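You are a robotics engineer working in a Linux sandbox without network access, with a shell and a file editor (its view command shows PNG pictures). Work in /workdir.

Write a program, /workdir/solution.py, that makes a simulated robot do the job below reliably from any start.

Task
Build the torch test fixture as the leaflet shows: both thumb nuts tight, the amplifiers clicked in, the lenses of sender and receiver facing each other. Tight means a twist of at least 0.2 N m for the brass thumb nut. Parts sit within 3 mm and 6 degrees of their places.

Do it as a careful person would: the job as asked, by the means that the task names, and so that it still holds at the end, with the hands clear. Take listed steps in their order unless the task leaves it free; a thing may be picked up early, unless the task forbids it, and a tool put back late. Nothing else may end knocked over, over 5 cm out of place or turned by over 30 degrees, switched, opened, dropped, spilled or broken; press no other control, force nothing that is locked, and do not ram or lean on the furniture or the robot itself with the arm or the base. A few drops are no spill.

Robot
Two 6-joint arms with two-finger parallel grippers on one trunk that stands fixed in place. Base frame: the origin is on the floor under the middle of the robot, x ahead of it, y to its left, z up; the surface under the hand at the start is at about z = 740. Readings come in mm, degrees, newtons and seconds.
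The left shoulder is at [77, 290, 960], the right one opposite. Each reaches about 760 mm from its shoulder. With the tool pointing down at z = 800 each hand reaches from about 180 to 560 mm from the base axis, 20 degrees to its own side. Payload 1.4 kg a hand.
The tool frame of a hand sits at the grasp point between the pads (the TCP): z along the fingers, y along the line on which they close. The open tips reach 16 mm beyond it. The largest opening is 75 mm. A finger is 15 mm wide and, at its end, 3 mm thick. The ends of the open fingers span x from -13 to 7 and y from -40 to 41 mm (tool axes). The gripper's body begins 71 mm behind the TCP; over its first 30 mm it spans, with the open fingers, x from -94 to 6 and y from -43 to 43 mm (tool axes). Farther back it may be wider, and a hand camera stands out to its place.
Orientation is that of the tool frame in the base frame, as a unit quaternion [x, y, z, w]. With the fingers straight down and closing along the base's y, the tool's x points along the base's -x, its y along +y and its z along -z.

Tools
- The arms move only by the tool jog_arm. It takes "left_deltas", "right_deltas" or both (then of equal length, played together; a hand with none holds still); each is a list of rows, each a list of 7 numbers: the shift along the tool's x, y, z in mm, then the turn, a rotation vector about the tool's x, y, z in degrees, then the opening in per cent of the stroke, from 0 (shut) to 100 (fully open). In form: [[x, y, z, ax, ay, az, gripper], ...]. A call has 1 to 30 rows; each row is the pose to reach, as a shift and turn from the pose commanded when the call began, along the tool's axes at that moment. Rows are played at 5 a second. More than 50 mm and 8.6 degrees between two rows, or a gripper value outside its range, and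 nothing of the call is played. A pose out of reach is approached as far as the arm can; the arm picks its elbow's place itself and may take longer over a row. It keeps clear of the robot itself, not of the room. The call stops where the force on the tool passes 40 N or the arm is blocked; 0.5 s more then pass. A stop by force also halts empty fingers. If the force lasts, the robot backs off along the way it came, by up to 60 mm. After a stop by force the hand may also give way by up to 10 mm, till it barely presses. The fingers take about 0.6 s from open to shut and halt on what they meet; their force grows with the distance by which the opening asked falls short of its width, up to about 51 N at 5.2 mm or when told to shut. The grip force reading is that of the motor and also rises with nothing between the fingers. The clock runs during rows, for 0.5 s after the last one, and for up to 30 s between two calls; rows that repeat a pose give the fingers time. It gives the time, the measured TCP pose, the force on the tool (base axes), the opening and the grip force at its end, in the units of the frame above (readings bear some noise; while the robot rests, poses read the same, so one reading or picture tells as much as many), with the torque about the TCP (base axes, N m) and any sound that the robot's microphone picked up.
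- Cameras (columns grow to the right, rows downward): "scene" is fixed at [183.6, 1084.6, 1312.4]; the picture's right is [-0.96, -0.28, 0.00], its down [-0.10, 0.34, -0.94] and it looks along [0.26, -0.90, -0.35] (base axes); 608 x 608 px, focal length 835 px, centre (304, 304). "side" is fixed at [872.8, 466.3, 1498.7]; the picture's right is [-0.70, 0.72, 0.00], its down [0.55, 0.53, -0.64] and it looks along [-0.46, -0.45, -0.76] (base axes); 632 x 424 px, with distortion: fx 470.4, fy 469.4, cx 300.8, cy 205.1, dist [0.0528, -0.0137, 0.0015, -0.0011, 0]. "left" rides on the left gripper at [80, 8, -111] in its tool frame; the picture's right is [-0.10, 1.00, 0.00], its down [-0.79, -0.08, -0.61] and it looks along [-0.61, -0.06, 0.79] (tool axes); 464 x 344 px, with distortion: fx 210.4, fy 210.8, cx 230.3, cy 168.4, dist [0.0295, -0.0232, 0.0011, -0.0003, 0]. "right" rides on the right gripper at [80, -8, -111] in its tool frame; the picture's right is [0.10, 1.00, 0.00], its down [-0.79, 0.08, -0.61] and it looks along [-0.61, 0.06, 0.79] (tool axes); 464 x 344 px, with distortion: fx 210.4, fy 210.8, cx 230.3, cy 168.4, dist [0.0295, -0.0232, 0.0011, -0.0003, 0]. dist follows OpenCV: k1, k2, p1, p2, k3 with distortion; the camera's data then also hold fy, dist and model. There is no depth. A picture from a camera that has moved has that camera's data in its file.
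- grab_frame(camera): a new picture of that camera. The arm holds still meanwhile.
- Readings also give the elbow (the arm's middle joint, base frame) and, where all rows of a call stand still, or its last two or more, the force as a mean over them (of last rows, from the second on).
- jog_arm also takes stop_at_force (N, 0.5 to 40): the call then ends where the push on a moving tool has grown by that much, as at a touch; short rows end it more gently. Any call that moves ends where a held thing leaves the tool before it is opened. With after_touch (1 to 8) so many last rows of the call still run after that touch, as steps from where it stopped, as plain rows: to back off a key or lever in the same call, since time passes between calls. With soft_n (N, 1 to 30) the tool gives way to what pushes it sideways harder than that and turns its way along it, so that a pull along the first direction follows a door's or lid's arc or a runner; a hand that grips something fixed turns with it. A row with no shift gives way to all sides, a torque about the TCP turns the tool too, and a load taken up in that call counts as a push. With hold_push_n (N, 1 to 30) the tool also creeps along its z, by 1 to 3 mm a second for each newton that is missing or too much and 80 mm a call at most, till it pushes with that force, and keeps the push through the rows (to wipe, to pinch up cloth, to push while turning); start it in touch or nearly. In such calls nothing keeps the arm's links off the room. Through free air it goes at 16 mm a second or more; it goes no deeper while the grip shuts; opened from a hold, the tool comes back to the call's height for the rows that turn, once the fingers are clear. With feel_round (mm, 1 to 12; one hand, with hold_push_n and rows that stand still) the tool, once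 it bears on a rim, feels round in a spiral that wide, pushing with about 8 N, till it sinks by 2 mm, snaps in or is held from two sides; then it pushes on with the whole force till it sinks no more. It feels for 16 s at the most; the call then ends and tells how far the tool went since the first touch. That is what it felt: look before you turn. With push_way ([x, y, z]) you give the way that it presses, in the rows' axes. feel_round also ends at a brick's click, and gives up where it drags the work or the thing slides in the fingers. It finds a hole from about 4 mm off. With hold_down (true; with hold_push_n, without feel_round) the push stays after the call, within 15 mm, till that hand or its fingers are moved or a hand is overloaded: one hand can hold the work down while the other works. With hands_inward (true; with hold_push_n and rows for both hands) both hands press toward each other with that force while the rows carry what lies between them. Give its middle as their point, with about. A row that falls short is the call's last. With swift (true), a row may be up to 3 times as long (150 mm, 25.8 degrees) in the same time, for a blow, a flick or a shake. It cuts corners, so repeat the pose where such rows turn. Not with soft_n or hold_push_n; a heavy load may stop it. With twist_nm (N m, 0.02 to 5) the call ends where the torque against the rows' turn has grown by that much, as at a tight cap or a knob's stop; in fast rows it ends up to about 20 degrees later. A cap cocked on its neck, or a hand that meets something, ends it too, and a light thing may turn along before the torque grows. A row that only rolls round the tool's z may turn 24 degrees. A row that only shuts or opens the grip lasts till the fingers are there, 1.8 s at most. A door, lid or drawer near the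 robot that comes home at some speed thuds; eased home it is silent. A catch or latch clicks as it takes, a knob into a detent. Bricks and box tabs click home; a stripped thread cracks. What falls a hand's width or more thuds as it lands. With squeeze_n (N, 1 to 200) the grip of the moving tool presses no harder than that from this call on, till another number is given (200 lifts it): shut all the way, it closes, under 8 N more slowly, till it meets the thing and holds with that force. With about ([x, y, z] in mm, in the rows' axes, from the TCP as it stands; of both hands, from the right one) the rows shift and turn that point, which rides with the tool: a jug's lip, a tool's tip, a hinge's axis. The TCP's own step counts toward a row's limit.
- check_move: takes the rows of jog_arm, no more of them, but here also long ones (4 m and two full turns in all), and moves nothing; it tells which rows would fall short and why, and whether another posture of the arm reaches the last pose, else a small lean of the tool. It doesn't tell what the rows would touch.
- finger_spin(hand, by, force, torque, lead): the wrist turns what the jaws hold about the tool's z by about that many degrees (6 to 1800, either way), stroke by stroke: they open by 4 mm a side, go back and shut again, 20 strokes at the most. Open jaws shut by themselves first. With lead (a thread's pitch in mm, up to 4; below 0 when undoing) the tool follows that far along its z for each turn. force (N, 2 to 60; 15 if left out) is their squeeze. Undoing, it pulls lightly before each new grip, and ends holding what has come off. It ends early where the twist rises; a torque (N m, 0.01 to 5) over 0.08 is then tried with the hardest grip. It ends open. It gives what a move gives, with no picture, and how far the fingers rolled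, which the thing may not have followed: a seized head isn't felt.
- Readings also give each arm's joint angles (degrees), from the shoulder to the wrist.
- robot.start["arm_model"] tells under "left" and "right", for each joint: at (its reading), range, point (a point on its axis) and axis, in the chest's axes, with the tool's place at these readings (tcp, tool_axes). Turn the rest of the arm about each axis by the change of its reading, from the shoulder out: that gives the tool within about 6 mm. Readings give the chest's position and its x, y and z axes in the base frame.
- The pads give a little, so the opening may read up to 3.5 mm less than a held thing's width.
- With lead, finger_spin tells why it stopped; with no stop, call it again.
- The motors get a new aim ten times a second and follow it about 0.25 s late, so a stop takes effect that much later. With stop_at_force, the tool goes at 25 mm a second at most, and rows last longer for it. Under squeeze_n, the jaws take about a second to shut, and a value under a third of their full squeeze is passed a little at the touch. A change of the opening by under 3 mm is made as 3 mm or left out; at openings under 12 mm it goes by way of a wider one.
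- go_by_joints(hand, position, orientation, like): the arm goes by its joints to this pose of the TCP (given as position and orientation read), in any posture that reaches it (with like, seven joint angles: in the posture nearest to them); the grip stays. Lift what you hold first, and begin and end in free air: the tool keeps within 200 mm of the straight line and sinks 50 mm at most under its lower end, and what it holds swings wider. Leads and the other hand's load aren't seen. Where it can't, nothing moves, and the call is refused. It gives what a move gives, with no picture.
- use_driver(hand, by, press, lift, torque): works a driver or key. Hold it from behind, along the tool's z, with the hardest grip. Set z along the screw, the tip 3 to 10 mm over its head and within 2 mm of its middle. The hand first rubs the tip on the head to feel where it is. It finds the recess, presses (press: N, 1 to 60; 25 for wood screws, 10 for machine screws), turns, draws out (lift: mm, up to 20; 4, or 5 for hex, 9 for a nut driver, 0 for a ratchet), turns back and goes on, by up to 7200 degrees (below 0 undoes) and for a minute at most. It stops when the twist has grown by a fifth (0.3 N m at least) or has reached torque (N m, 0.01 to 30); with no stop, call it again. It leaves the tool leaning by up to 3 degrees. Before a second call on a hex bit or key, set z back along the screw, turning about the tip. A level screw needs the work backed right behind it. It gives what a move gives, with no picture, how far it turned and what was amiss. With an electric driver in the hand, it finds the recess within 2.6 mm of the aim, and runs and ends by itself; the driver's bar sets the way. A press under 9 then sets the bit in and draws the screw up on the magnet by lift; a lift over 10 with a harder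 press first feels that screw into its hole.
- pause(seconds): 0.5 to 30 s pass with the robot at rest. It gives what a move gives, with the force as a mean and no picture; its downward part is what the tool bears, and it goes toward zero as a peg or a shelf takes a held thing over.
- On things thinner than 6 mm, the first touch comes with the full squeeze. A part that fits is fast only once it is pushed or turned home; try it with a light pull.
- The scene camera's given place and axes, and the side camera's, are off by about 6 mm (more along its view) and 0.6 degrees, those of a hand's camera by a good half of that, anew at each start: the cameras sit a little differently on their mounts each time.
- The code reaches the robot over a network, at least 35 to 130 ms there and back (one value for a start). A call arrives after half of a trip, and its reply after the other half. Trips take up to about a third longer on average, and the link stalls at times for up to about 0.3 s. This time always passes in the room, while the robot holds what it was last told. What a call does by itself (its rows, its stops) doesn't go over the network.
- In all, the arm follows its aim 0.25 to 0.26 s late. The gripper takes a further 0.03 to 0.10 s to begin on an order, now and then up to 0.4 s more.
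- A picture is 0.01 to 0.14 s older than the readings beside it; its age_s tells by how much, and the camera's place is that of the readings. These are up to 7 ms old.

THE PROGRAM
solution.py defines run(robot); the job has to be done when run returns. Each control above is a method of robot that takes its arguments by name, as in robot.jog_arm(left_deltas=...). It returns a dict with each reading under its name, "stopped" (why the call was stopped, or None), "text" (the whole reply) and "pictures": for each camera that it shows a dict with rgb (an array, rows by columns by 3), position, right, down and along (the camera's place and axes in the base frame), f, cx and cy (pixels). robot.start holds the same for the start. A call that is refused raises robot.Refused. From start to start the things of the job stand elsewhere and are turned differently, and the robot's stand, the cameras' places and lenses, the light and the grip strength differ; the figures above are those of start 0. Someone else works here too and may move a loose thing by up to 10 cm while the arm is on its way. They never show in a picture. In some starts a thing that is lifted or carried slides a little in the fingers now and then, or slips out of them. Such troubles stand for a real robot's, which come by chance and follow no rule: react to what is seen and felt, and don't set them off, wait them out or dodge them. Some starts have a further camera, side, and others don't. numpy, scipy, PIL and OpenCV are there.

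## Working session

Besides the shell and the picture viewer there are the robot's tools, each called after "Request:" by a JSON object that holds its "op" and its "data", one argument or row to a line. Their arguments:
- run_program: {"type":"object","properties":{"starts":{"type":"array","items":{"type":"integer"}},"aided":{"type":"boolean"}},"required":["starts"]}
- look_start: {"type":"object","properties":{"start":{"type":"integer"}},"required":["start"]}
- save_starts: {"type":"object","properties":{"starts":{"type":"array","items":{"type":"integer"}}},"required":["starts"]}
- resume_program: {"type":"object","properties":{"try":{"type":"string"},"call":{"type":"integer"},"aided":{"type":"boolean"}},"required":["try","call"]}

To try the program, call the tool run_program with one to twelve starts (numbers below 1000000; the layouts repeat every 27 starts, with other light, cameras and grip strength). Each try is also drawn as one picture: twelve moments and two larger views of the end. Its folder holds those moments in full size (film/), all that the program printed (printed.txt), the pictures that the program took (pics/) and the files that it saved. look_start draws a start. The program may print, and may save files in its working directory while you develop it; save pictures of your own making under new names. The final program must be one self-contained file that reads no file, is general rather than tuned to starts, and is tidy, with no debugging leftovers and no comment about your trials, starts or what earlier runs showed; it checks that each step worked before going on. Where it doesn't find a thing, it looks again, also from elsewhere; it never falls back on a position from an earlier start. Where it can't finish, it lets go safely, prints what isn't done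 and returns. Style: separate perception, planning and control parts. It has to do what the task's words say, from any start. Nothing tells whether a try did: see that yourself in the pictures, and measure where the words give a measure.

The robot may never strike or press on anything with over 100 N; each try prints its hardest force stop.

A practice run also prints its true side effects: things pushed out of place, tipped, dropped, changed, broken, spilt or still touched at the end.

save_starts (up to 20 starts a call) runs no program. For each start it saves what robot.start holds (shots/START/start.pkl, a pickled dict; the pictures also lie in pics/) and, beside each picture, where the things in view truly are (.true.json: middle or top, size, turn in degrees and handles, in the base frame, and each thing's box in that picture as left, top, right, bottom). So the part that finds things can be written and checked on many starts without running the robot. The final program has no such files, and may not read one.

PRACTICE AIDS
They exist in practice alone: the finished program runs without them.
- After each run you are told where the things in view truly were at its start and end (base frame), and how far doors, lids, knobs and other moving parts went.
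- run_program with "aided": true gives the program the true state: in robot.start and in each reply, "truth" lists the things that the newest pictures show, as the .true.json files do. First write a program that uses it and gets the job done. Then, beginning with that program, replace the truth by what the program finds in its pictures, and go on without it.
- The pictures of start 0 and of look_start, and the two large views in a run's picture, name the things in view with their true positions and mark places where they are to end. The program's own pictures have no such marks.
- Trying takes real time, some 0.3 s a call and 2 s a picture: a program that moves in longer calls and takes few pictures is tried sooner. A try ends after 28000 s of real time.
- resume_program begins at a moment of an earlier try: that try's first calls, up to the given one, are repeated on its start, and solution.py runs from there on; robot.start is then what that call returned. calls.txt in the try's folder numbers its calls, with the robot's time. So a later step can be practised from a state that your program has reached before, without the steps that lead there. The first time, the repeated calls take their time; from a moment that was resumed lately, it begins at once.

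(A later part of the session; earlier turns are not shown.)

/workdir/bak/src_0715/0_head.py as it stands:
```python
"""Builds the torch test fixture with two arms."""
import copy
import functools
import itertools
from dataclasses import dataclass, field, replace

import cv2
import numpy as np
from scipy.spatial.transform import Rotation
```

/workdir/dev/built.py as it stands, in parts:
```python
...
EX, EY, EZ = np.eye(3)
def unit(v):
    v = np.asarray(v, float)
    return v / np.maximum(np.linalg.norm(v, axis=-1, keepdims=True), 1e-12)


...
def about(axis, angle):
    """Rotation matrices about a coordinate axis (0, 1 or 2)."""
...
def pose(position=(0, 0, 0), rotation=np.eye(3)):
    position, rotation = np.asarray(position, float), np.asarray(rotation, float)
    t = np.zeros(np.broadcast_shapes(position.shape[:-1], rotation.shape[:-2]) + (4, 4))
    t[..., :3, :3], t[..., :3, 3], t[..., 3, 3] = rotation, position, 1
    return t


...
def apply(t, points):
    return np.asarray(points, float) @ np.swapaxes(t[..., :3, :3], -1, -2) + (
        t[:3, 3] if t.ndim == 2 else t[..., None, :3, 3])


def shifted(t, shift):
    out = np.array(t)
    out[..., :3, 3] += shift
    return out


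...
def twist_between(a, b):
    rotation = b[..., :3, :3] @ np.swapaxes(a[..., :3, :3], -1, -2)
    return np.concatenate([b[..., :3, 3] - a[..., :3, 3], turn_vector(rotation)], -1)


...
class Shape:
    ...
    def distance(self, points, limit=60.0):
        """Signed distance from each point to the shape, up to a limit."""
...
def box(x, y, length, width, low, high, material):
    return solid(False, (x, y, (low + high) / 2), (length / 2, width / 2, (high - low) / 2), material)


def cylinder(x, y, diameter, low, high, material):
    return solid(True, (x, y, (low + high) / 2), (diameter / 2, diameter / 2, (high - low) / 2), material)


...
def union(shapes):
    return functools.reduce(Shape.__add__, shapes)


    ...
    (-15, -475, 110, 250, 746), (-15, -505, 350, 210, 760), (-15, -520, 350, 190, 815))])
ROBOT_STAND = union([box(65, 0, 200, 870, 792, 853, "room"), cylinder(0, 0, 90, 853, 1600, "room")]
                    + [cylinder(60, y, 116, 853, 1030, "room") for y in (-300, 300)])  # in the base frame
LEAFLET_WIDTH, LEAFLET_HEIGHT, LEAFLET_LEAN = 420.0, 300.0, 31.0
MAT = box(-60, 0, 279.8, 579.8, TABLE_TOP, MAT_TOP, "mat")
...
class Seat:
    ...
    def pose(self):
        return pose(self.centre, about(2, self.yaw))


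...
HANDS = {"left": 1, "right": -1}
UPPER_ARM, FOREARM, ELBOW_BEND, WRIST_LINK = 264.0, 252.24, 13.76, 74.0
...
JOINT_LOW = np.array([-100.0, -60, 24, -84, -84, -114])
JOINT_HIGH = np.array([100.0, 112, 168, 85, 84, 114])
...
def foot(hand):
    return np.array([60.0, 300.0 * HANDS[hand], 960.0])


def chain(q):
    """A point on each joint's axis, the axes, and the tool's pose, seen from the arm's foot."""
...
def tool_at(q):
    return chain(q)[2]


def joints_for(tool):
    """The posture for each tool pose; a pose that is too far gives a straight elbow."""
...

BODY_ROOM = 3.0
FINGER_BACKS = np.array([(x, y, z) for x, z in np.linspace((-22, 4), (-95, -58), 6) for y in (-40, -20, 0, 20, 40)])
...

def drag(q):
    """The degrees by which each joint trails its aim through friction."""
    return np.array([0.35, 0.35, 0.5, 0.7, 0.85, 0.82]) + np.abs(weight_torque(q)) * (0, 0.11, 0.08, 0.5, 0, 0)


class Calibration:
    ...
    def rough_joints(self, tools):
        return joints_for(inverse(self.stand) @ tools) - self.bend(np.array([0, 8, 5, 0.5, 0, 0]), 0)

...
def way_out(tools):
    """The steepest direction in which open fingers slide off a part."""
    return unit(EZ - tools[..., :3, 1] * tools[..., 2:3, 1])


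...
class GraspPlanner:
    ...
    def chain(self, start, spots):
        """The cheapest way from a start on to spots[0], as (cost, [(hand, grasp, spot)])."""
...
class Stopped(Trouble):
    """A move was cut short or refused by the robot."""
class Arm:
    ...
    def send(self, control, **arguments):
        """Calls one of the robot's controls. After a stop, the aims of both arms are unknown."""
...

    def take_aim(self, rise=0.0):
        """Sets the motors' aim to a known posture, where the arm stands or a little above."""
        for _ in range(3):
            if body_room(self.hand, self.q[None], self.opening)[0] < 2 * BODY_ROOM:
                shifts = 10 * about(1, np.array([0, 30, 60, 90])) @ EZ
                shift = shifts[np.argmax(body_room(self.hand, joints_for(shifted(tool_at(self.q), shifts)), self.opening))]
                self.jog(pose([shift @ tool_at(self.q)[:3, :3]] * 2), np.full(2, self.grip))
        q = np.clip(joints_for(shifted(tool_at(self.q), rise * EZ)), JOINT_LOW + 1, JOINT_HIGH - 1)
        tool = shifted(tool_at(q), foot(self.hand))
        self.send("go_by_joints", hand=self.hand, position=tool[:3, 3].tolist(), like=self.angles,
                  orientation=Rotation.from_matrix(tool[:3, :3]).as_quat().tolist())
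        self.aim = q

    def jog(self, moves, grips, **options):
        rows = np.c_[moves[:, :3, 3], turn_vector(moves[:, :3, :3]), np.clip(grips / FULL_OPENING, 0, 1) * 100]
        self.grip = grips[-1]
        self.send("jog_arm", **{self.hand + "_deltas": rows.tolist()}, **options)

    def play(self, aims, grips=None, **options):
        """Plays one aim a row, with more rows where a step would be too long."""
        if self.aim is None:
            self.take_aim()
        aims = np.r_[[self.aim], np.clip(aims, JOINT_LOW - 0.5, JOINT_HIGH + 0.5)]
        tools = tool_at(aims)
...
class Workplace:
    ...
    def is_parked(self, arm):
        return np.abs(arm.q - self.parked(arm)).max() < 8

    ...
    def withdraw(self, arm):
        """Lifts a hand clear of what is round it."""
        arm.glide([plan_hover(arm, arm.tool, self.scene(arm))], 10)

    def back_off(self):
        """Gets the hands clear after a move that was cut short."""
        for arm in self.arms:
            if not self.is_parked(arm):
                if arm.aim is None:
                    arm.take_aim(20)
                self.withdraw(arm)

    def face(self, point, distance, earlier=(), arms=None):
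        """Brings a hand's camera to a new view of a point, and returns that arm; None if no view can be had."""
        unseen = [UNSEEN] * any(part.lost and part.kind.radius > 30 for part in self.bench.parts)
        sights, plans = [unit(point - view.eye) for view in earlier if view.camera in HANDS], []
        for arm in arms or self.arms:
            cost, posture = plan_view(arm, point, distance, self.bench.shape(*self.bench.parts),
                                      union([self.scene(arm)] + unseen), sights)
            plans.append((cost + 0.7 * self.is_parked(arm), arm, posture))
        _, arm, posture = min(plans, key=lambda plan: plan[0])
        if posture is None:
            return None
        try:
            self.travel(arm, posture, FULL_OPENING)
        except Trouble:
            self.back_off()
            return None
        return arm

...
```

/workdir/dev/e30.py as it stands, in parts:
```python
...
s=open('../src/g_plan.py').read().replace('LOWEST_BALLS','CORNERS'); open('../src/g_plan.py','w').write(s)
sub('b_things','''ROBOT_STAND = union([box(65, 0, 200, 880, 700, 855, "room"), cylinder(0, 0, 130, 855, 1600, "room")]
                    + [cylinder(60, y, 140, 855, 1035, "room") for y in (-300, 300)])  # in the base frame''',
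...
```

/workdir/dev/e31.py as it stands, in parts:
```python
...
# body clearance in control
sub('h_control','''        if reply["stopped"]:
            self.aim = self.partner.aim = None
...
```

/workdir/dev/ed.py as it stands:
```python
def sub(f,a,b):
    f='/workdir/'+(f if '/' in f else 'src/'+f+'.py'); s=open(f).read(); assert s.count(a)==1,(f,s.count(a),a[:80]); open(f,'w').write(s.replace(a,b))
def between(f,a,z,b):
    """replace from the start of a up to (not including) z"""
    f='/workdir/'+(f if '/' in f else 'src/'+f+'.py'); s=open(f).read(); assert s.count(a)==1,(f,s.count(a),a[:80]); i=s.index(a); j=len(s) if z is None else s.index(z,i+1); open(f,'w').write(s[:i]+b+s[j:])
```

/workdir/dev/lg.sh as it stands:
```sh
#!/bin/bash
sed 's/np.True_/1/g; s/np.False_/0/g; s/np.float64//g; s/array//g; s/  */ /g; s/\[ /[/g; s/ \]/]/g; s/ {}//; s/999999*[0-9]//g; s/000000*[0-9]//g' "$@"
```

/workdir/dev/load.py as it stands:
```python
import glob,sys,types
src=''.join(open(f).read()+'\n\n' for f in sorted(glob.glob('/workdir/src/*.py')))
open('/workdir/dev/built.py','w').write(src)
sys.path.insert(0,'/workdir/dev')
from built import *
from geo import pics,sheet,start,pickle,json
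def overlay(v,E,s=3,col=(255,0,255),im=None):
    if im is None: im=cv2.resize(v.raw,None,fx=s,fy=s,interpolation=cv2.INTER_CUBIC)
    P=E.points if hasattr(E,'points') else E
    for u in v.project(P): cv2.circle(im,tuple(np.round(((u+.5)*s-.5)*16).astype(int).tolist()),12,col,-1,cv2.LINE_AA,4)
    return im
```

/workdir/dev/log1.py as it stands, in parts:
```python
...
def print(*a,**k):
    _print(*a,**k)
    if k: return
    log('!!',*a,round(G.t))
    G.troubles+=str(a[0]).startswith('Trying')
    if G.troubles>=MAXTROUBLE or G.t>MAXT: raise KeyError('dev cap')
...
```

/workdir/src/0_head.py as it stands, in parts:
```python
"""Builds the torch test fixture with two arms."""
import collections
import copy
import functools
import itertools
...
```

```bash
cd /workdir/dev; export OMP_NUM_THREADS=1; cat ../src/0_head.py; cat > e1.py <<'EOF'
from ed import *
between('b_things','ROBOT_STAND = union(','LEAFLET_WIDTH','''ROBOT_STAND = union([box(60, 0, 200, 860, 795, 855, "room"), cylinder(0, 0, 32, 855, 1600, "room")]  # in the base frame
                    + [cylinder(60, y, width, 855, top, "room") for y in (-300, 300)
                       for width, top in ((130, 880), (84, 1005))])
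''')
between('c_arm','BODY_ROOM = 3.0','def drag','''BODY_ROOM, UPPER_ARM_RADIUS, WRIST_RADIUS = 4.0, 44.0, 45.0
FINGER_HULL = np.array([(1, -1, 11, 10), (-8, -3, -16, 21), (-43, -5, -56, 35), (-81, 12, -62, 19.5), (-3, 15, -60, 15.5),
                        (1, 13, -38, 10)])
HAND_HULL = np.array([(-44, 0, -133, 34), (-44, 0, -172, 34), (84, 9, -122, 19), (54, 0, -129, 4), (88, 0, -106, 3)]
                     + [(x, side * y, -85, r) for x, y, r in ((-70, 15, 29), (-10, 23, 16)) for side in (1, -1)])


def body_room(hand, postures, opening):
    """The room between a hand and the robot's stand or upper arm, as the robot reckons it to keep clear of itself."""
    points, _, tools = chain(postures)
    finger = FINGER_HULL + (0, opening / 2, 0, 0)
    balls = np.r_[finger, finger * (1, -1, 1, 1), HAND_HULL * (1, HANDS[hand], 1, 1)]
    centres, radii = np.concatenate([apply(tools, balls[:, :3]), points[:, 3:4]], 1), np.r_[balls[:, 3], WRIST_RADIUS]
    along, offsets = unit(points[:, 2:3] - points[:, 1:2]), centres - points[:, 1:2]
    offsets = offsets - along * np.clip(np.sum(offsets * along, -1, keepdims=True), 0, UPPER_ARM)
    gaps = np.minimum(ROBOT_STAND.distance(centres + foot(hand), 80.0), np.linalg.norm(offsets, axis=-1) - UPPER_ARM_RADIUS)
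    return np.minimum((gaps - radii).min(1), 32)


''')
sub('c_arm','finger = FINGER_HULL + (0, opening / 2, 0, 0)','finger = FINGER_HULL + (0, np.max(opening, initial=0) / 2, 0, 0)')
between('h_control','    def take_aim(','    def jog(','''    def take_aim(self, rise=0.0):
        """Sets the motors' aim to a known posture, where the arm stands or a little above, and clear of the robot."""
        for _ in range(5):
            q = np.clip(joints_for(shifted(tool_at(self.q), rise * EZ)), JOINT_LOW + 1, JOINT_HIGH - 1)
            tool = shifted(tool_at(q), foot(self.hand))
            with contextlib.suppress(Stopped):
                if body_room(self.hand, np.array([self.q, q]), self.opening).min() > BODY_ROOM:
                    self.send("go_by_joints", hand=self.hand, position=tool[:3, 3].tolist(), like=self.angles,
                              orientation=Rotation.from_matrix(tool[:3, :3]).as_quat().tolist())
                    self.aim = q
                    return
            with contextlib.suppress(Stopped):
                self.edge_away()
        raise Stopped("the arm cannot get going again")

    def edge_away(self):
        """Takes the hand a short step up, or away from the robot's own body if that is near."""
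        tool = tool_at(self.q)
        shifts = 10 * about(2, [0, 0, 0, 0, 60, -60]) @ about(1, [0, 30, 60, 90, 80, 80]) @ EZ
        shift = shifts[np.argmax(body_room(self.hand, joints_for(shifted(tool, shifts)), self.opening))]
        self.jog(pose([shift @ tool[:3, :3]] * 2), np.full(2, self.grip))

''')
between('i_workplace','    def back_off(','    def face(','''    def back_off(self):
        """Gets the hands clear, as far as can be, after a move that was cut short."""
        for arm in self.arms:
            with contextlib.suppress(Stopped):
                if arm.aim is None and not self.is_parked(arm):
                    arm.take_aim(20)
                if not self.is_parked(arm):
                    self.withdraw(arm)

''')
sub('0_head','import collections\n','import collections\nimport contextlib\n')
EOF
python3 e1.py; cat > b8.py <<'EOF'
from b2 import *
r=np.array([body_room('left' if h>0 else 'right',q[None],o)[0] for q,h,o in zip(Q,H,O)])
print(np.percentile(r[K==1],[0,1,5,50,95,98,99,100]), np.percentile(r[K==0],[0,5,50]))
for h,q in (('left',[0.8,-28.8,145.7,35.3,0.6,0.7]),('left',[0.9,-27.6,150.1,28.7,0.3,0.6]),('right',[63.4,33.2,107.8,68.3,30.7,-47]),('right',[63.5,38.4,110.3,57.5,30.7,-47.1]),('right',[49.2,6,151,-18.3,37,39.5]),('right',[-12.9,-5.3,159,-4.4,-27.1,-33])):
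    print(h,q,[body_room(h,np.array([q]),o) for o in (75,40)])
for run in ('028_start168','028_start186','028_start179'):
    M=pickle.load(open(f'/workdir/runs/{run}/moves.pkl','rb'))
    for m in M:
        if m['call'] in {'028_start168':[36],'028_start186':[72],'028_start179':[1245,1374]}[run]: print(run,m['call'],m['by'],[body_room(m['hand'],np.array(m['aims'],float),o)[:9] for o in (75,43,30)])
EOF
python3 b8.py; grep -n "body_room" ../src/*.py
```

```text
"""Builds the torch test fixture with two arms."""
import collections
import copy
import functools
import itertools
from dataclasses import dataclass, field, replace

import cv2
import numpy as np
from scipy.spatial.transform import Rotation

[-15.4  -7.1  -4.7  -1.    2.    3.3   4.2  14.9] [-8.7 -3.3  3.2]
left [0.8, -28.8, 145.7, 35.3, 0.6, 0.7] [array([-0.9]), array([-0.9])]
left [0.9, -27.6, 150.1, 28.7, 0.3, 0.6] [array([0.5]), array([0.5])]
right [63.4, 33.2, 107.8, 68.3, 30.7, -47] [array([0.1]), array([14.4])]
right [63.5, 38.4, 110.3, 57.5, 30.7, -47.1] [array([0.3]), array([15.8])]
right [49.2, 6, 151, -18.3, 37, 39.5] [array([1.1]), array([1.1])]
right [-12.9, -5.3, 159, -4.4, -27.1, -33] [array([12.2]), array([12.2])]
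028_start168 36 ['face', 'travel', 'park', 'travel', 'follow'] [array([-1. , 11.7, 26.7, 32. , 32. , 32. , 32. , 32. , 32. ]), array([-1. , 11.7, 26.7, 32. , 32. , 32. , 32. , 32. , 32. ]), array([-1. , 11.7, 26.7, 32. , 32. , 32. , 32. , 32. , 32. ])]
028_start186 72 ['hover_over', 'travel', 'park', 'travel', 'follow'] [array([ 3.6,  0. , 19.2, 17.9, 23.6, 32. , 32. , 32. , 32. ]), array([17.7, 13.1, 26.8, 28.1, 32. , 32. , 32. , 32. , 32. ]), array([21.9, 18.6, 30.7, 32. , 32. , 32. , 32. , 32. , 32. ])]
028_start179 1245 ['pick', 'ci', 'close_in', 'reach', 'follow'] [array([14.7,  6.8,  0.1, -1.5, -2.1, -3.1, -4.5, -6.3, -9.3]), array([14.7,  6.8,  0.1, -1.5, -2.1, -3.1, -4.5, -6.3, -9.3]), array([14.7,  6.8,  0.1, -1.5, -2.1, -3.1, -4.5, -6.3, -9.3])]
../src/c_arm.py:131:def body_room(hand, postures, opening):
../src/g_plan.py:88:            own = body_room(arm.hand, arm.calibration.rough_joints(tools), openings) - 2 * BODY_ROOM
../src/g_plan.py:268:                      1.5 * body_room(arm.hand, postures, opening or arm.opening))
../src/h_control.py:65:                if body_room(self.hand, np.array([self.q, q]), self.opening).min() > BODY_ROOM:
../src/h_control.py:78:        shift = shifts[np.argmax(body_room(self.hand, joints_for(shifted(tool, shifts)), self.opening))]
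../src/h_control.py:121:        room = np.array([body_room(self.hand, aims, max(self.opening, *grips or [0])) for aims in choices])
../src/h_control.py:185:            if body_room(self.hand, aims, self.opening).min() < BODY_ROOM:
```

```bash
cd /workdir/dev; export OMP_NUM_THREADS=1; cat > e1.py <<'EOF'
from ed import *
between('c_arm','BODY_ROOM, UPPER_ARM_RADIUS','def drag','''BODY_ROOM, UPPER_ARM_RADIUS, WRIST_RADIUS = 4.0, 44.0, 45.0
HALF_HULL = np.array([(1, -1, 11, 10, 1), (-8, -3, -16, 21, 1), (-43, -5, -56, 35, 1), (-81, 12, -62, 19.5, 1),
                      (-3, 15, -60, 15.5, 1), (1, 13, -38, 10, 1), (-70, 15, -85, 29, 0), (-10, 23, -85, 16, 0)])
HULL = np.r_[HALF_HULL, HALF_HULL * (1, -1, 1, 1, -1),  # balls as x, y, z, radius, and the finger that they move with
             [(-44, 0, -133, 34, 0), (-44, 0, -172, 34, 0), (84, 9, -122, 19, 0), (54, 0, -129, 4, 0), (88, 0, -106, 3, 0)]]


def body_room(hand, postures, opening):
    """The room between a hand and the robot's stand or upper arm, as the robot reckons it to keep clear of itself."""
    points, _, tools = chain(postures)
    balls = (HULL[:, :3] + np.multiply.outer(np.asarray(opening) / 2, np.outer(HULL[:, 4], EY))) * (1, HANDS[hand], 1)
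    centres = np.concatenate([apply(tools, balls), points[:, 3:4]], 1)
    along, offsets = unit(points[:, 2:3] - points[:, 1:2]), centres - points[:, 1:2]
    offsets = offsets - along * np.clip(np.sum(offsets * along, -1, keepdims=True), 0, UPPER_ARM)
    gaps = np.minimum(ROBOT_STAND.distance(centres + foot(hand), 80.0), np.linalg.norm(offsets, axis=-1) - UPPER_ARM_RADIUS)
    return np.minimum((gaps - np.r_[HULL[:, 3], WRIST_RADIUS]).min(1), 32)


''')
sub('g_plan','''            own = body_room(arm.hand, arm.calibration.rough_joints(tools), openings) - 2 * BODY_ROOM
''','''            own = np.min([body_room(arm.hand, arm.calibration.rough_joints(shifted(tools, height * way_out(tools))),
                                    openings) for height in (0, 18, 36)], 0) - 1.5 * BODY_ROOM
''')
EOF
python3 e1.py; cat > b8.py <<'EOF'
from b2 import *
r=np.array([body_room('left' if h>0 else 'right',q[None],o)[0] for q,h,o in zip(Q,H,O)])
print(np.percentile(r[K==1],[0,1,5,50,95,98,99,100]), np.percentile(r[K==0],[0,5,50]))
for f in sorted(glob.glob('/workdir/runs/028*/moves.pkl')):
    for m in pickle.load(open(f,'rb')):
        if 'q1' in m:
            r=body_room(m['hand'],np.array(m['aims'],float),40).min()
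            if r<8: print(f[-13:-10],m['call'],m['by'][-4:],round(r,1),np.abs(m['q1']-m['aims'][-1]).max().round(1))
EOF
python3 b8.py; (time python3 vj.py 5 6 24 20 2 4 11 22 25 17) 2>&1 | tail -14
```

```text
[-15.4  -7.1  -4.7  -1.    2.    3.3   4.2  14.9] [-8.7 -3.3  3.2]
168 33 ['survey', 'face', 'travel', 'follow'] 4.9 1.0
168 36 ['travel', 'park', 'travel', 'follow'] -1.0 51.3
179 1245 ['ci', 'close_in', 'reach', 'follow'] -11.4 8.4
179 1247 ['recover', 'back_off', 'withdraw', 'follow'] 1.4 0.8
179 1371 ['work_on', 'pick', 'withdraw', 'follow'] 7.9 1.2
179 1375 ['deliver', 'carry', 'travel', 'follow'] -0.5 73.3
184 616 ['travel', 'park', 'travel', 'follow'] 1.8 0.9
184 720 ['travel', 'park', 'travel', 'follow'] 2.6 0.9
186 11 ['survey', 'face', 'travel', 'follow'] 2.9 1.1
 5  bu:0 bu:0 bu:0 bu:5 pl:0 nu:25/195 nu2(c7w26):60/195 am3(c7w40):0 am3(c7w40):0 ne:0 ho:5 ga:25 po:5 po:0 re:5 se:10 t=63
 6  bu:0 bu:0 bu:5 bu2(c6w16):50 pl:0 nu:0/195 nu2(c6w26):50/195 am2(c6w40):0 am3(c7w40):0 ne:10 ho:0 ga2(c7w33):45 po:10 po2:50 re:25 se3(c6w25):0 t=91
24  bu:0 bu:5 bu:15 bu:5 pl:0 nu:0/195 nu2(c6w26):50/195 am3(c8w40):0 ginf am3(c9w27):0 ne:0 ho:0 ga:20 po:5 po:0 re:5 se2(c6w26):35 t=68
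20  bu:5 bu:0 bu:0 bu2(c6w16):50 pl:0 nu:0/195 nu2(c6w26):50/195 am3(c7w40):0 am3(c7w40):0 ne:0 ho:5 ga:15 po:20 po:10 re2:20 se2:35 t=75
 2  bu:0 bu:20 bu:5 bu:5 pl:10 nu:20/195 nu2(c6w26):50/195 am2:0 ginf am3(c10w27):10 ne:5 ho2(c6w42):50 ga:20 po:5 po:0 re:15 se:0 t=58
 4  bu:0 bu:45 bu2(c6w16):40 bu2(c6w16):40 pl:0 nu:0/195 nu:5/195 am2:0 am3(c7w40):0 ne:0 ho:0 ga:20 po:15 po:10 re:25 se2:35 t=73
11  bu:0 bu:5 bu:0 bu:15 pl:0 nu:0/195 nu:10/180 am3(c7w40):0 am3(c7w40):0 ne:20 ho:5 ga:30 po:15 po:5 re:30 se2(c6w31):5 t=45
22  bu:15 bu:50 bu:50 bu2(c7w16):50 pl:5 nu:5/195 nu:20/150 am3(c7w40):0 am3(c8w40):0 ne:15 ho:10 ga:30 po:10 po:10 re:10 se:0 t=57
25  bu:10 bu:10 bu:5 bu2(c7w16):50 pl:15 nu:5/195 nu:20/195 am2(c6w40):5 am2(c6w40):0 ne:15 ho:15 ga:25 po:10 po:10 re:5 se:60 t=51
17  bu:25 bu:25 bu:20 bu2(c6w16):45 pl:35 nu:25/135 nu2(c7w26):60/105 am3(c8w40):20 ginf am3(c11w27):20 ne:30 ho:30 ga:40 po:25 po:15 re2(c6w26):55 se2:35 t=60

real	5m51.931s
user	10m23.342s
sys	0m13.197s
```

```bash
cd /workdir; dev/lg.sh runs/028_start175/log.txt | sed -n 335,385p | cut -c1-200; cd dev; cat > m3.py <<'EOF'
from cs import *
import sys
run,a,b=sys.argv[1],int(sys.argv[2]),int(sys.argv[3])
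np.set_printoptions(precision=2,suppress=True,linewidth=220)
for m in pickle.load(open(f'/workdir/runs/{run}/moves.pkl','rb')):
    if a<=m['call']<=b and 'q1' in m:
        A=np.array(m['aims'],float); print(m['call'],'/'.join(m['by'][-2:]),len(A),'dq',m['q1']-m['q0'],'aim-q',A[-1]-m['q1'],'goal-q',(m['goal']-m['q1']) if m['by'][-1]=='follow' else '','dp',twist_between(m['tool0'],m['tool1'])[:3].round(1))
print(m['q1'])
EOF
python3 m3.py 028_start175 1108 1135
```

```text
 sight#91 post R b 1.02 sh 0.44 lead 99 moved [-0.5 0.0 -0.2] 1 TRUE[0.3 0.3 0.2] t180/180 y-90
 SEATED post [-0.3 0.0 0.0] 0 TRUE[-0.2 0.3 0.0] t180/0 y-90
== rece [33.3 -100] t 1991 call 1060 | wall 2539 cpu 165 rob 2048 pic 167/265
 sight#92 rece Rss b 1.57 sh 0.64 lead 25 moved [0.0 -0.1 0.0] 0 TRUE[0.4 0.7 -0.0] t0/0 y35
 pick right [-190 -133 761] cost 2.33 tilt 25 w 24.6 
 at grasp [1.3 -1.9 -0.4] [-0.3 0.6 0.3] n 3
 held#93 1 [-0.0 0.0 -1.5 0.2 0.8 -0.2] TRUE[1.3 -0.3 -0.5] t0/1 y36
 holding 24.3 None
 held#94 1 [0.2 -0.0 0.3 -0.1 0.7 0.0] TRUE[1.2 0.3 -0.5] t2/1 y91
 carried True to [33.2 -100 828] tilt 28 over 13.58
 peck 0 trim [-0.4 -0.2 -0.0] 1 down 828.94 end [-0.2 -1.9 0.4 0.4 -0.3 -0.6] sag [0.1 0.0 0.0] c 1085
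 peck 0 trim [-1.7 -0.9 0.1] 3 down 828.96 end [-1.6 -2.3 0.1 0.4 -0.2 -0.4] sag [0.0 0.0 -0.0] c 1095
 held#95 1 [0.5 0.0 -0.8 -0.1 -0.0 -0.0] TRUE[2.0 -0.3 -0.7] t3/1 y90
 sight#96 post Rss b 1.16 sh 0.42 lead 99 moved [0.2 0.1 -0.0] 1 TRUE[0.6 0.3 0.0] t0/0 y-90
 peck 0 trim [0.2 0.3 0.1] 3 down 831.2 end [-0.1 -1.1 -2.3 0.5 -0.5 -0.4] sag [-0.3 0.0 -0.0] c 1108
 peck 0 trim [-0.5 -0.7 0.1] 3 down 831.76 end [-2.4 -1.2 -2.2 0.5 -1.1 -0.4] sag [-0.3 0.0 -0.0] c 1118
 held#97 1 [0.8 -0.0 1.8 0.0 1.2 -0.0] TRUE[1.5 0.5 -1.4] t3/2 y91
 sight#98 post Rss b 1.17 sh 0.43 lead 99 moved [0.1 0.5 0.8] 1 TRUE[0.7 -0.1 -0.8] t0/0 y-90
 peck 0 trim [-1.6 -0.7 0.1] 3 down 829.31 end [-1.8 -1.1 0.1 0.5 -2.3 -0.3] sag [-0.1 0.0 -0.0] c 1133
 peck 0 trim [0.1 -0.2 0.1] 1 down 828.95 end [0.3 -1.9 0.1 1.0 -3.0 -0.4] sag [-0.1 0.0 -0.0] c 1141
 held#99 1 [0.3 0.0 0.2 0.0 -1.6 0.0] TRUE[1.7 0.6 -0.8] t2/2 y91
 sight#100 post Rss b 1.17 sh 0.44 lead 99 moved [0.5 0.3 0.2] 0 TRUE[0.3 0.0 -0.2] t0/0 y-90
 peck 0 trim [-1.4 -0.9 -0.1] 3 down 830.88 end [-2.5 -2.2 0.4 0.6 -0.7 -0.6] sag [-0.5 -0.0 -0.0] c 1154
 peck 0 trim [-2.2 -0.3 -0.1] 3 down 828.66 end [-2.7 -2.9 0.8 1.5 -2.3 -0.9] sag [-0.3 -0.0 -0.1] c 1163
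 held#101 1 [0.1 0.0 -0.1 -0.0 -0.2 0.0] TRUE[2.1 0.1 -1.5] t2/3 y91
 sight#102 post Rss b 1.19 sh 0.48 lead 99 moved [0.4 0.4 0.3] 2 TRUE[0.4 -0.0 -0.3] t0/0 y-90
 peck 0 trim [-2.0 -0.3 0.0] 3 down 832.87 end [-4.4 -1.4 0.5 1.2 -2.5 -0.6] sag [-0.8 -0.0 -0.1] c 1176
 peck 0 trim [-3.1 -2.0 -0.3] 3 down 832.87 end [-4.6 -2.5 -11.1 1.0 0.5 -0.3] sag [-0.6 -0.0 -0.1] c 1184
 held#103 1 [-0.6 0.1 -0.0 -0.1 -1.4 -0.1] TRUE[2.7 0.4 -0.5] t5/3 y91
 carried True to [-170 -260 761] tilt 28 over 14.68
 sight#104 rece Rss b 1.48 sh 0.61 lead 1 moved [0.9 -0.1 -0.0] 0 TRUE[1.2 -0.5 -0.0] t0/0 y90
!! Trying again: the beam receiver does not go in 2239
 recover 2238.8
 sight none
 sight#106 post R b 1.35 sh 0.57 lead 99 moved [0.4 -0.1 0.0] 1 TRUE[0.4 0.5 -0.0] t0/0 y-90
 SEATED post [0.2 -0.1 0.0] 0 TRUE[0.7 0.3 0.0] t0/0 y-90
== rece [33.3 -100] t 2247 call 1205 | wall 2898 cpu 175 rob 2381 pic 184/291
 sight#107 rece R b 1.41 sh 0.54 lead 4 moved [0.9 0.0 -0.0] 0 TRUE[0.3 -0.5 0.0] t0/0 y90
 sight#108 rece RR b 1.46 sh 0.59 lead 26 moved [0.8 -0.2 -0.0] 0 TRUE[0.3 -0.3 0.0] t0/0 y90
 sight#109 rece Rss b 1.46 sh 0.59 lead 30 moved [-0.1 0.1 -0.0] 0 TRUE[0.5 -0.4 0.1] t0/0 y90
 pick right [-166 -259 761] cost 2.32 tilt 35 w 24.6 
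 at grasp [0.5 0.3 0.7] [0.1 -0.2 0.2] n 4
 held#110 1 [0.6 0.2 -0.0 0.0 -1.1 -0.0] TRUE[0.7 -0.3 0.4] t0/1 y89
 holding 24 None
 held#111 1 [0.2 -0.0 0.3 -0.0 0.4 -0.0] TRUE[-0.4 -0.5 -0.2] t1/1 y89
 carried True to [33.5 -100 828] tilt 35 over 13.22
 peck 1 trim [0.2 -0.1 -0.1] 0 down 827.06 end [4.5 -0.8 10.4 0.1 -1.9 -0.6] sag [0.0 0.0 0.0] c 1235
 sink 1 [1.4 -0.8 13.1 0.2 -1.3 -0.4] of 13 n 1
 sight#112 rece Rss b 1.1 sh 0.24 lead 31 moved [-0.5 0.6 1.1] 0 TRUE[-0.0 -0.2 -0.1] t0/0 y90
 SEATED rece [-0.3 0.4 0.0] 0 TRUE[-0.3 0.3 1.0] t0/0 y90
== send [-32.8 -100] t 2304 call 1242 | wall 2971 cpu 179 rob 2442 pic 191/303
1108 fit/relax 1 dq [ 0.01 -0.11 -0.   -0.1   0.07 -0.  ] aim-q [-0.01 -0.04 -0.25  0.1  -0.07  0.  ] goal-q  dp [0.6 0.1 1.2]
1109 fit/follow 4 dq [-0.03 -0.08 -0.2   0.3  -0.07 -0.01] aim-q [ 0.03 -0.3  -0.08 -0.58  0.09 -0.  ] goal-q [ 0.03 -0.09  0.2  -0.21  0.07  0.01] dp [-0.2 -0.1  1.5]
1110 reach/follow 4 dq [-0.09 -0.05  0.01  0.9  -0.43  0.49] aim-q [ 0.02 -0.7  -0.29 -0.55  0.27 -0.05] goal-q [ 0.02 -0.49 -0.01 -0.19  0.25 -0.04] dp [-3.5 -0.4 -0.6]
1111 reach/follow 4 dq [ 0.04  0.   -0.17 -0.35  0.28 -0.09] aim-q [-0.02 -0.71 -0.11 -0.2  -0.07  0.04] goal-q [-0.02 -0.5   0.17  0.16 -0.09  0.05] dp [2.3 0.1 1.3]
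1112 reach/follow 4 dq [ 0.04 -0.01 -0.04  0.15 -0.29  0.07] aim-q [-0.07 -0.61 -0.25 -0.22  0.22 -0.03] goal-q [-0.07 -0.41  0.04  0.14  0.2  -0.02] dp [-0.9  1.3  0.1]
1113 peck/trim 11 dq [ 0.04  0.09 -0.11  0.1   0.41 -0.08] aim-q [-0.04 -0.3  -0.17 -0.27  0.    0.02] goal-q  dp [ 0.2 -1.1 -0.3]
1114 peck/trim 11 dq [ 0.06  0.03 -0.18  0.01  0.07  0.01] aim-q [-0.06 -0.24 -0.1  -0.21  0.04  0.  ] goal-q  dp [0.5 0.6 0.7]
1115 peck/trim 11 dq [ 0.02 -0.   -0.02  0.18  0.15  0.1 ] aim-q [-0.02 -0.2  -0.27 -0.25  0.08 -0.12] goal-q  dp [-0.6 -0.4 -0. ]
1116 rise/follow 8 dq [-0.07  0.38 -0.18 -0.18 -0.04 -0.01] aim-q [ 0.07  0.29 -0.11 -0.18  0.07  0.  ] goal-q [0.07 0.49 0.18 0.18 0.04 0.01] dp [ 0.9 -0.3 -2.4]
1117 peck/work_down 13 dq [-0.05  0.32 -0.31  0.19 -0.34 -0.42] aim-q [0.05 2.17 0.59 0.34 0.19 0.42] goal-q  dp [-0.3  0.3 -1.6]
1118 fit/relax 1 dq [-0.01 -0.12 -0.1   0.03  0.07 -0.04] aim-q [ 0.01 -0.03 -0.15 -0.03 -0.07  0.04] goal-q  dp [ 0.6 -0.2  1.6]
1119 fit/follow 4 dq [ 0.04 -0.11  0.11 -0.1   0.    0.04] aim-q [-0.04 -0.23 -0.39 -0.2   0.02 -0.05] goal-q [-0.04 -0.03 -0.11  0.16 -0.   -0.04] dp [0.  0.4 0.5]
1120 withdraw/follow 6 dq [ 0.02 -1.6  -0.04  1.05 -0.02 -0.39] aim-q [-0.04 -0.85 -0.24 -0.53  0.01  0.26] goal-q [-0.04 -0.64  0.05 -0.16 -0.01  0.27] dp [-1.5 -0.4 14.1]
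1125 reach/follow 5 dq [ 0.07  1.22 -0.08 -0.99  0.62  1.32] aim-q [ 0.07 -0.55 -0.21 -0.27 -0.27 -0.45] goal-q [ 0.07 -0.35  0.08  0.09 -0.3  -0.44] dp [ 2.6  0.5 -9.8]
1126 reach/follow 4 dq [-0.01  0.   -0.07  0.23 -0.4  -0.46] aim-q [ 0.08 -0.54 -0.21 -0.44  0.19  0.06] goal-q [ 0.08 -0.33  0.07 -0.08  0.17  0.07] dp [-0.9  0.6  0. ]
1127 reach/follow 4 dq [ 0.03 -0.07 -0.48 -0.1   0.38  0.35] aim-q [ 0.05 -0.43  0.2  -0.29 -0.19 -0.29] goal-q [ 0.05 -0.22  0.48  0.07 -0.22 -0.28] dp [2.6 0.2 3.5]
1128 peck/trim 11 dq [-0.02  0.14 -0.34  0.47 -0.48 -0.28] aim-q [ 0.02 -0.35  0.06 -0.43  0.14 -0.01] goal-q  dp [-1.2  0.8 -0.1]
1129 peck/trim 11 dq [ 0.03 -0.07 -0.18 -0.08  0.1   0.1 ] aim-q [-0.03 -0.14 -0.11 -0.08 -0.03 -0.1 ] goal-q  dp [1.1 0.5 1.7]
1130 peck/trim 11 dq [ 0.02  0.03 -0.1   0.19  0.08  0.01] aim-q [-0.02 -0.23 -0.18  0.05 -0.02 -0.12] goal-q  dp [-0.4 -0.1  0.1]
1131 rise/follow 10 dq [-0.05  1.17 -0.12 -0.   -0.09 -0.01] aim-q [ 0.05  0.08 -0.17 -0.12  0.11  0.  ] goal-q [0.05 0.28 0.12 0.   0.09 0.01] dp [ -1.4  -0.8 -10.4]
1132 peck/work_down 13 dq [ 0.    0.24 -0.19  0.09 -0.22 -0.29] aim-q [0.01 2.25 0.46 0.67 0.07 0.3 ] goal-q  dp [-0.2  0.4 -1.4]
1133 fit/relax 1 dq [ 0.03 -0.13  0.03 -0.06  0.09 -0.  ] aim-q [-0.03 -0.02 -0.28  0.06 -0.09  0.  ] goal-q  dp [0.3 0.1 1.2]
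1134 fit/follow 4 dq [-0.09 -0.11  0.07 -0.01 -0.07  0.01] aim-q [ 0.08 -0.56 -0.35  0.1   0.1  -0.02] goal-q [ 0.08 -0.35 -0.07  0.23  0.07 -0.01] dp [ 0.2 -0.6  0.7]
1135 reach/follow 5 dq [-0.14 -0.18 -0.1   1.28  0.29 -0.38] aim-q [-0.09 -0.91 -0.19 -0.73 -0.06  0.25] goal-q [-0.09 -0.7   0.1  -0.6  -0.08  0.26] dp [-3.6 -4.   1. ]
[-14.41 -35.4   99.79  80.67   0.9    1.1 ]
```

```bash
cd /workdir/dev; cat > m4.py <<'EOF'
from cs import *
np.set_printoptions(precision=2,suppress=True,linewidth=220)
for f in sorted(glob.glob('/workdir/runs/028*/moves.pkl')):
    M=pickle.load(open(f,'rb'))
    for h in HANDS:
        R=[m for m in M if m['by'][-1]=='trim' and m['hand']==h and 'q1' in m]
        if len(R)<3: continue
        dq=np.array([m['q1']-m['q0'] for m in R]); e=np.array([m['aims'][-1]-m['q1'] for m in R])
        print(f[-13:-10],h,len(R),'creep mean',dq[:,:3].mean(0),'sd',dq[:,:3].std(0),'| aim-q',e.mean(0),'sd',e.std(0))
print()
# small follow moves: achieved share per joint
for f in sorted(glob.glob('/workdir/runs/028*/moves.pkl')):
    M=pickle.load(open(f,'rb'))
    for h in HANDS:
        R=[m for m in M if m['by'][-1]=='follow' and m['by'][-2] in('reach','rise') and m['hand']==h and 'q1' in m and m['by'][-3] not in ('peck','set_down')]
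        if len(R)<3: continue
        w=np.array([m['goal']-m['q0'] for m in R]); s=np.array([m['goal']-m['q1'] for m in R]); o=f'{f[-13:-10]} {h:5} {len(R):3}'
        for j in range(6):
            o+=f' |'
            for sg in (-1,1):
                k=w[:,j]*sg>0.2; o+=f' {np.mean(s[k,j])*sg:5.2f}±{np.std(s[k,j]):.2f}' if k.sum()>2 else ' '*11
        print(o)
EOF
python3 m4.py
```

```text
170 left 38 creep mean [-0.01 -0.   -0.03] sd [0.08 0.03 0.13] | aim-q [ 0.01 -0.23 -0.28 -0.16 -0.03 -0.01] sd [0.08 0.15 0.18 0.33 0.13 0.13]
170 right 18 creep mean [-0.01 -0.01  0.02] sd [0.06 0.02 0.11] | aim-q [ 0.01 -0.21 -0.31 -0.13 -0.09  0.05] sd [0.06 0.07 0.11 0.3  0.24 0.15]
175 left 39 creep mean [-0.01 -0.   -0.04] sd [0.05 0.02 0.14] | aim-q [ 0.01 -0.27 -0.28 -0.29  0.08 -0.01] sd [0.05 0.14 0.15 0.26 0.33 0.11]
175 right 58 creep mean [ 0.03  0.02 -0.15] sd [0.05 0.05 0.24] | aim-q [-0.03 -0.25 -0.15 -0.27  0.   -0.02] sd [0.05 0.15 0.26 0.39 0.12 0.1 ]
179 left 38 creep mean [ 0.01 -0.   -0.03] sd [0.07 0.03 0.19] | aim-q [-0.01 -0.2  -0.25 -0.14 -0.02 -0.  ] sd [0.07 0.07 0.2  0.3  0.15 0.13]
179 right 57 creep mean [ 0.01 -0.    0.  ] sd [0.06 0.08 0.6 ] | aim-q [-0.02 -0.33 -0.31 -0.33 -0.04 -0.  ] sd [0.06 0.27 0.42 0.58 0.26 0.09]
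181 left 23 creep mean [ 0.01 -0.   -0.01] sd [0.07 0.03 0.06] | aim-q [-0.01 -0.24 -0.3  -0.12 -0.02 -0.03] sd [0.07 0.1  0.09 0.24 0.1  0.1 ]
181 right 48 creep mean [0.   0.   0.05] sd [0.06 0.04 0.25] | aim-q [-0.01 -0.28 -0.37 -0.14 -0.1  -0.03] sd [0.06 0.19 0.27 0.44 0.24 0.1 ]
184 left 39 creep mean [-0.02  0.   -0.02] sd [0.07 0.03 0.06] | aim-q [ 0.02 -0.24 -0.28 -0.06  0.04  0.  ] sd [0.07 0.11 0.08 0.24 0.14 0.11]
184 right 32 creep mean [-0.01 -0.01  0.08] sd [0.07 0.09 0.47] | aim-q [ 0.01 -0.24 -0.39 -0.04  0.04  0.05] sd [0.07 0.15 0.56 0.23 0.13 0.11]
185 left 38 creep mean [-0.01 -0.01 -0.01] sd [0.04 0.09 0.17] | aim-q [ 0.01 -0.22 -0.29 -0.16  0.02  0.  ] sd [0.04 0.1  0.19 0.33 0.13 0.1 ]
185 right 31 creep mean [ 0.    0.   -0.03] sd [0.07 0.06 0.15] | aim-q [-0.   -0.31 -0.33 -0.39 -0.11  0.03] sd [0.07 0.24 0.25 0.64 0.41 0.11]

170 left   60 |  0.15±0.09  0.10±0.05 |  0.37±0.10  0.04±0.15 |                       | -0.23±0.30 -0.21±0.20 | -0.18±0.12 -0.18±0.15 | -0.11±0.11 -0.16±0.12
170 right  34 |  0.06±0.05  0.10±0.04 |             0.17±0.22 |                       | -0.41±0.33 -0.33±0.22 |  0.20±0.16  0.06±0.11 | -0.16±0.08 -0.18±0.10
175 left   46 |  0.14±0.07  0.06±0.06 |  0.49±0.15  0.13±0.13 |                       | -0.44±0.29 -0.03±0.27 | -0.01±0.12 -0.05±0.27 |  0.02±0.15 -0.25±0.14
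175 right  91 |  0.18±0.07  0.13±0.03 |  0.46±0.20  0.02±0.17 |                       | -0.35±0.32 -0.21±0.34 | -0.10±0.15 -0.13±0.17 | -0.17±0.09 -0.22±0.12
179 left   59 |  0.11±0.08  0.10±0.07 |  0.41±0.14  0.24±0.23 |                       | -0.35±0.41 -0.24±0.27 | -0.14±0.23 -0.17±0.11 | -0.16±0.15 -0.19±0.14
179 right 102 |  0.11±0.06  0.08±0.09 |  0.25±0.32  0.24±1.15 |             1.62±1.51 | -0.28±1.11 -0.37±0.47 |  0.02±0.17 -0.11±0.15 | -0.10±0.17 -0.18±0.13
181 left   46 |  0.16±0.06  0.17±0.04 |  0.67±0.17  0.22±0.21 |                       | -0.33±0.29 -0.17±0.46 |  0.02±0.12 -0.02±0.12 | -0.00±0.10 -0.17±0.12
181 right  81 |  0.16±0.07  0.16±0.08 |  0.29±0.16  0.20±0.25 |                       | -0.47±0.37 -0.38±0.32 |  0.01±0.24 -0.11±0.23 | -0.09±0.14 -0.06±0.17
184 left   53 |  0.04±0.08  0.10±0.04 |  0.29±0.18  0.17±0.16 |                       | -0.42±0.27 -0.06±0.26 | -0.07±0.16  0.02±0.08 | -0.07±0.16 -0.05±0.09
184 right  55 |  0.06±0.10  0.18±0.06 |  0.36±0.14  0.13±0.20 | -0.05±0.26            | -0.41±0.28 -0.14±0.30 | -0.23±0.13 -0.11±0.10 | -0.11±0.13 -0.07±0.16
185 left   62 |  0.10±0.02  0.08±0.04 |  0.23±0.24 -0.06±0.29 |                       | -0.49±0.32 -0.38±0.35 | -0.01±0.09 -0.08±0.19 | -0.11±0.15 -0.14±0.13
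185 right  66 |  0.07±0.08  0.15±0.06 |  0.25±0.15  0.05±0.22 |                       | -0.49±0.31 -0.20±0.40 | -0.04±0.14 -0.04±0.12 | -0.09±0.14 -0.22±0.17
```

```bash
cd /workdir/dev; cat > m5.py <<'EOF'
from cs import *
np.set_printoptions(precision=2,suppress=True,linewidth=220)
for f in sorted(glob.glob('/workdir/runs/028*/moves.pkl')):
    M=pickle.load(open(f,'rb'))
    for i,m in enumerate(M):
        if m['by'][-1]=='trim' and 'q1' in m and abs(m['q1'][2]-m['q0'][2])>0.45:
            p=M[i-1]; print(f[-13:-10],m['call'],m['hand'][0],m['by'][-2],(m['held'] or '-')[-5:],'q',m['q0'][1:4].round(0),'dq',(m['q1']-m['q0'])[1:4],'aim0-q0',(m['aim0']-m['q0'])[1:4],'aim-q0',(m['aims'][-1]-m['q0'])[1:4],'prev',p['by'][-2:],(p['q1']-p['q0'])[1:4],'F',m['F'])
EOF
python3 m5.py
```

```text
170 773 l peck  nest q [56. 55. 45.] dq [ 0.01 -0.66  0.03] aim0-q0 [-0.24 -0.31 -0.51] aim-q0 [-0.26 -0.32 -0.47] prev ['reach', 'follow'] [ 0.37 -0.01  1.2 ] F [-2.9, 1.5, -0.7]
175 262 l peck plate q [68. 39. 52.] dq [-0.01 -0.7   1.31] aim0-q0 [-0.65 -0.21 -0.48] aim-q0 [-0.68 -0.55 -0.09] prev ['peck', 'trim'] [-0.02 -0.33 -0.44] F [-3.8, 1.7, -1.5]
175 1103 r peck eiver q [58. 48. 48.] dq [-0.04 -0.52  0.86] aim0-q0 [-0.3  -0.19  0.29] aim-q0 [-0.21 -0.28  0.32] prev ['reach', 'follow'] [ 1.46 -0.09 -1.29] F [-0.9, -0.4, -0.3]
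175 1151 r peck eiver q [60. 42. 52.] dq [ 0.03 -0.85  0.87] aim0-q0 [-0.14 -0.12 -0.12] aim-q0 [-0.21 -0.28  0.13] prev ['peck', 'trim'] [-0.07 -0.16 -0.55] F [5.3, 2.1, 1.6]
175 1159 r peck eiver q [62. 39. 56.] dq [ 0.1  -0.69  0.49] aim0-q0 [-0.36  0.05 -0.55] aim-q0 [-0.21 -0.28 -0.3 ] prev ['peck', 'trim'] [ 0.15 -0.34  0.42] F [-11.2, -4.3, -2.8]
175 1171 r peck eiver q [63. 37. 57.] dq [ 0.06 -0.79  0.81] aim0-q0 [-0.35 -0.17 -0.08] aim-q0 [-0.21 -0.28 -0.03] prev ['reach', 'follow'] [ 0.49 -0.11 -1.19] F [-3.0, -0.9, -0.6]
175 1172 r peck eiver q [63. 36. 58.] dq [-0.06 -0.48  0.11] aim0-q0 [-0.27  0.51 -0.84] aim-q0 [-0.21 -0.28 -0.39] prev ['peck', 'trim'] [ 0.06 -0.79  0.81] F [3.7, 1.4, 0.1]
175 1173 r peck eiver q [63. 36. 58.] dq [ 0.14 -0.96  0.97] aim0-q0 [-0.15  0.2  -0.5 ] aim-q0 [-0.21 -0.28 -0.03] prev ['peck', 'trim'] [-0.06 -0.48  0.11] F [-2.1, -1.1, 0.3]
175 1181 r peck eiver q [61. 42. 51.] dq [ 0.12 -0.56  1.47] aim0-q0 [-1.05  0.54  0.29] aim-q0 [-0.21 -0.28  0.8 ] prev ['reach', 'follow'] [-5.13 10.3  -8.57] F [-5.0, -1.4, -0.5]
175 1182 r peck eiver q [61. 42. 53.] dq [ 0.05 -0.58  0.64] aim0-q0 [-0.33  0.27 -0.67] aim-q0 [-0.21 -0.28 -0.19] prev ['peck', 'trim'] [ 0.12 -0.56  1.47] F [-7.4, -3.3, -0.6]
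175 1183 r peck eiver q [61. 41. 53.] dq [ 0.06 -0.48  0.16] aim0-q0 [-0.26  0.29 -0.83] aim-q0 [-0.21 -0.28 -0.3 ] prev ['peck', 'trim'] [ 0.05 -0.58  0.64] F [-12.3, -5.2, -2.6]
179 352 r peck plate q [76. 21. 57.] dq [ 0.3   3.19 -2.1 ] aim0-q0 [-0.5   2.31 -1.09] aim-q0 [-0.69  2.26 -2.19] prev ['reach', 'follow'] [-1.51 -2.13 -0.45] F [-4.4, -1.7, -3.0]
179 353 r peck plate q [76. 24. 55.] dq [ 0.13 -1.24  0.93] aim0-q0 [-0.99 -0.88 -0.09] aim-q0 [-0.69 -0.55 -0.42] prev ['peck', 'trim'] [ 0.3   3.19 -2.1 ] F [2.9, 0.3, -0.5]
179 359 r peck plate q [76. 27. 55.] dq [ 0.06 -0.6  -0.3 ] aim0-q0 [-1.03 -2.52  0.21] aim-q0 [-0.68 -0.54 -0.93] prev ['reach', 'follow'] [ 0.6   1.97 -1.03] F [7.2, 2.9, -0.7]
179 361 r peck plate q [75. 27. 55.] dq [-0.03 -1.22  0.4 ] aim0-q0 [-0.24 -0.99 -0.6 ] aim-q0 [-0.68 -0.54 -0.71] prev ['peck', 'trim'] [-0.44  0.45  0.62] F [-11.2, -4.2, -1.7]
179 473 l close_in - q [63. 40. 64.] dq [ 0.02 -1.06  1.03] aim0-q0 [-0.42 -1.16  1.11] aim-q0 [-0.15 -0.25  0.05] prev ['travel', 'follow'] [ 2.68 -4.34  3.56] F [7.0, -4.6, 1.5]
179 590 r close_in - q [64. 41. 53.] dq [-0.01  0.79 -1.11] aim0-q0 [-0.19 -0.26 -0.59] aim-q0 [-0.15 -0.25 -0.6 ] prev ['close_in', 'trim'] [0.04 0.01 1.49] F [12.1, 2.3, 1.0]
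179 1123 r peck gauge q [57. 33. 49.] dq [-0.01  0.49 -0.91] aim0-q0 [-1.06 -0.74 -1.4 ] aim-q0 [-0.91 -0.73 -1.39] prev ['reach', 'follow'] [-0.5   0.01  0.51] F [7.4, 5.0, -0.2]
179 1125 r peck gauge q [57. 34. 49.] dq [ 0.05  0.92 -0.91] aim0-q0 [-0.89 -0.79 -1.23] aim-q0 [-0.91 -0.73 -1.5 ] prev ['peck', 'trim'] [-0.02  0.06  0.87] F [10.8, 6.3, 0.0]
179 1133 r peck gauge q [56. 33. 48.] dq [ 0.03 -1.49  1.8 ] aim0-q0 [-0.47 -1.41 -0.09] aim-q0 [-0.91 -0.73 -0.57] prev ['reach', 'follow'] [-1.06  0.68 -0.82] F [2.9, 2.4, -0.9]
179 1134 r peck gauge q [56. 32. 50.] dq [-0.07  0.61 -1.18] aim0-q0 [-0.94  0.76 -2.37] aim-q0 [-0.91 -0.73 -1.87] prev ['peck', 'trim'] [ 0.03 -1.49  1.8 ] F [-5.7, -2.7, -5.2]
179 1135 r peck gauge q [56. 32. 49.] dq [ 0.05 -1.48  1.79] aim0-q0 [-0.84 -1.34 -0.69] aim-q0 [-0.91 -0.73 -0.66] prev ['peck', 'trim'] [-0.07  0.61 -1.18] F [1.7, 1.3, 0.2]
181 276 r peck plate q [65. 45. 51.] dq [ 0.09  0.55 -1.43] aim0-q0 [-0.57 -0.7  -0.86] aim-q0 [-0.66 -0.54 -1.18] prev ['peck', 'trim'] [-0.09  0.16  1.32] F [5.9, 0.9, -1.1]
181 721 r close_in - q [74. 35. 43.] dq [ 0.16  1.32 -1.4 ] aim0-q0 [-1.02 -0.96  1.47] aim-q0 [-0.15 -0.25 -0.51] prev ['travel', 'follow'] [ 19.04 -25.63  -5.51] F [11.3, 2.9, -2.1]
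181 835 r peck  nest q [67. 44. 62.] dq [ 0.05  0.59 -0.38] aim0-q0 [-0.18 -0.78  0.33] aim-q0 [-0.26 -0.31  0.02] prev ['reach', 'follow'] [-0.39  0.47 -0.12] F [6.8, 0.5, -0.7]
181 836 r peck  nest q [67. 44. 61.] dq [ 0.03  0.62 -0.59] aim0-q0 [-0.31 -0.9   0.4 ] aim-q0 [-0.26 -0.31 -0.04] prev ['peck', 'trim'] [ 0.05  0.59 -0.38] F [3.4, 0.1, -1.7]
184 906 r peck gauge q [57. 28. 66.] dq [-0.45  2.61 -1.04] aim0-q0 [-0.73 -0.96 -0.45] aim-q0 [-0.86 -0.67 -0.41] prev ['peck', 'trim'] [-0.13  0.29  0.24] F [6.5, 5.6, -1.1]
184 907 r peck gauge q [57. 31. 65.] dq [-0.01  0.49 -0.48] aim0-q0 [-0.41 -3.29  0.63] aim-q0 [-0.86 -0.67 -0.5 ] prev ['peck', 'trim'] [-0.45  2.61 -1.04] F [2.9, 3.8, -0.8]
185 228 r peck plate q [76. 32. 62.] dq [-0.24  0.46 -0.32] aim0-q0 [-0.61 -0.87 -0.44] aim-q0 [-0.68 -0.54 -0.77] prev ['peck', 'trim'] [-0.06  0.33  0.04] F [1.7, 0.4, -2.4]
185 262 l peck b nut q [62. 44. 54.] dq [-0.21  0.45 -1.28] aim0-q0 [-0.55  0.07 -0.8 ] aim-q0 [-0.36 -0.37 -0.84] prev ['peck', 'trim'] [ 0.19 -0.44 -0.1 ] F [3.5, -0.8, -0.8]
```

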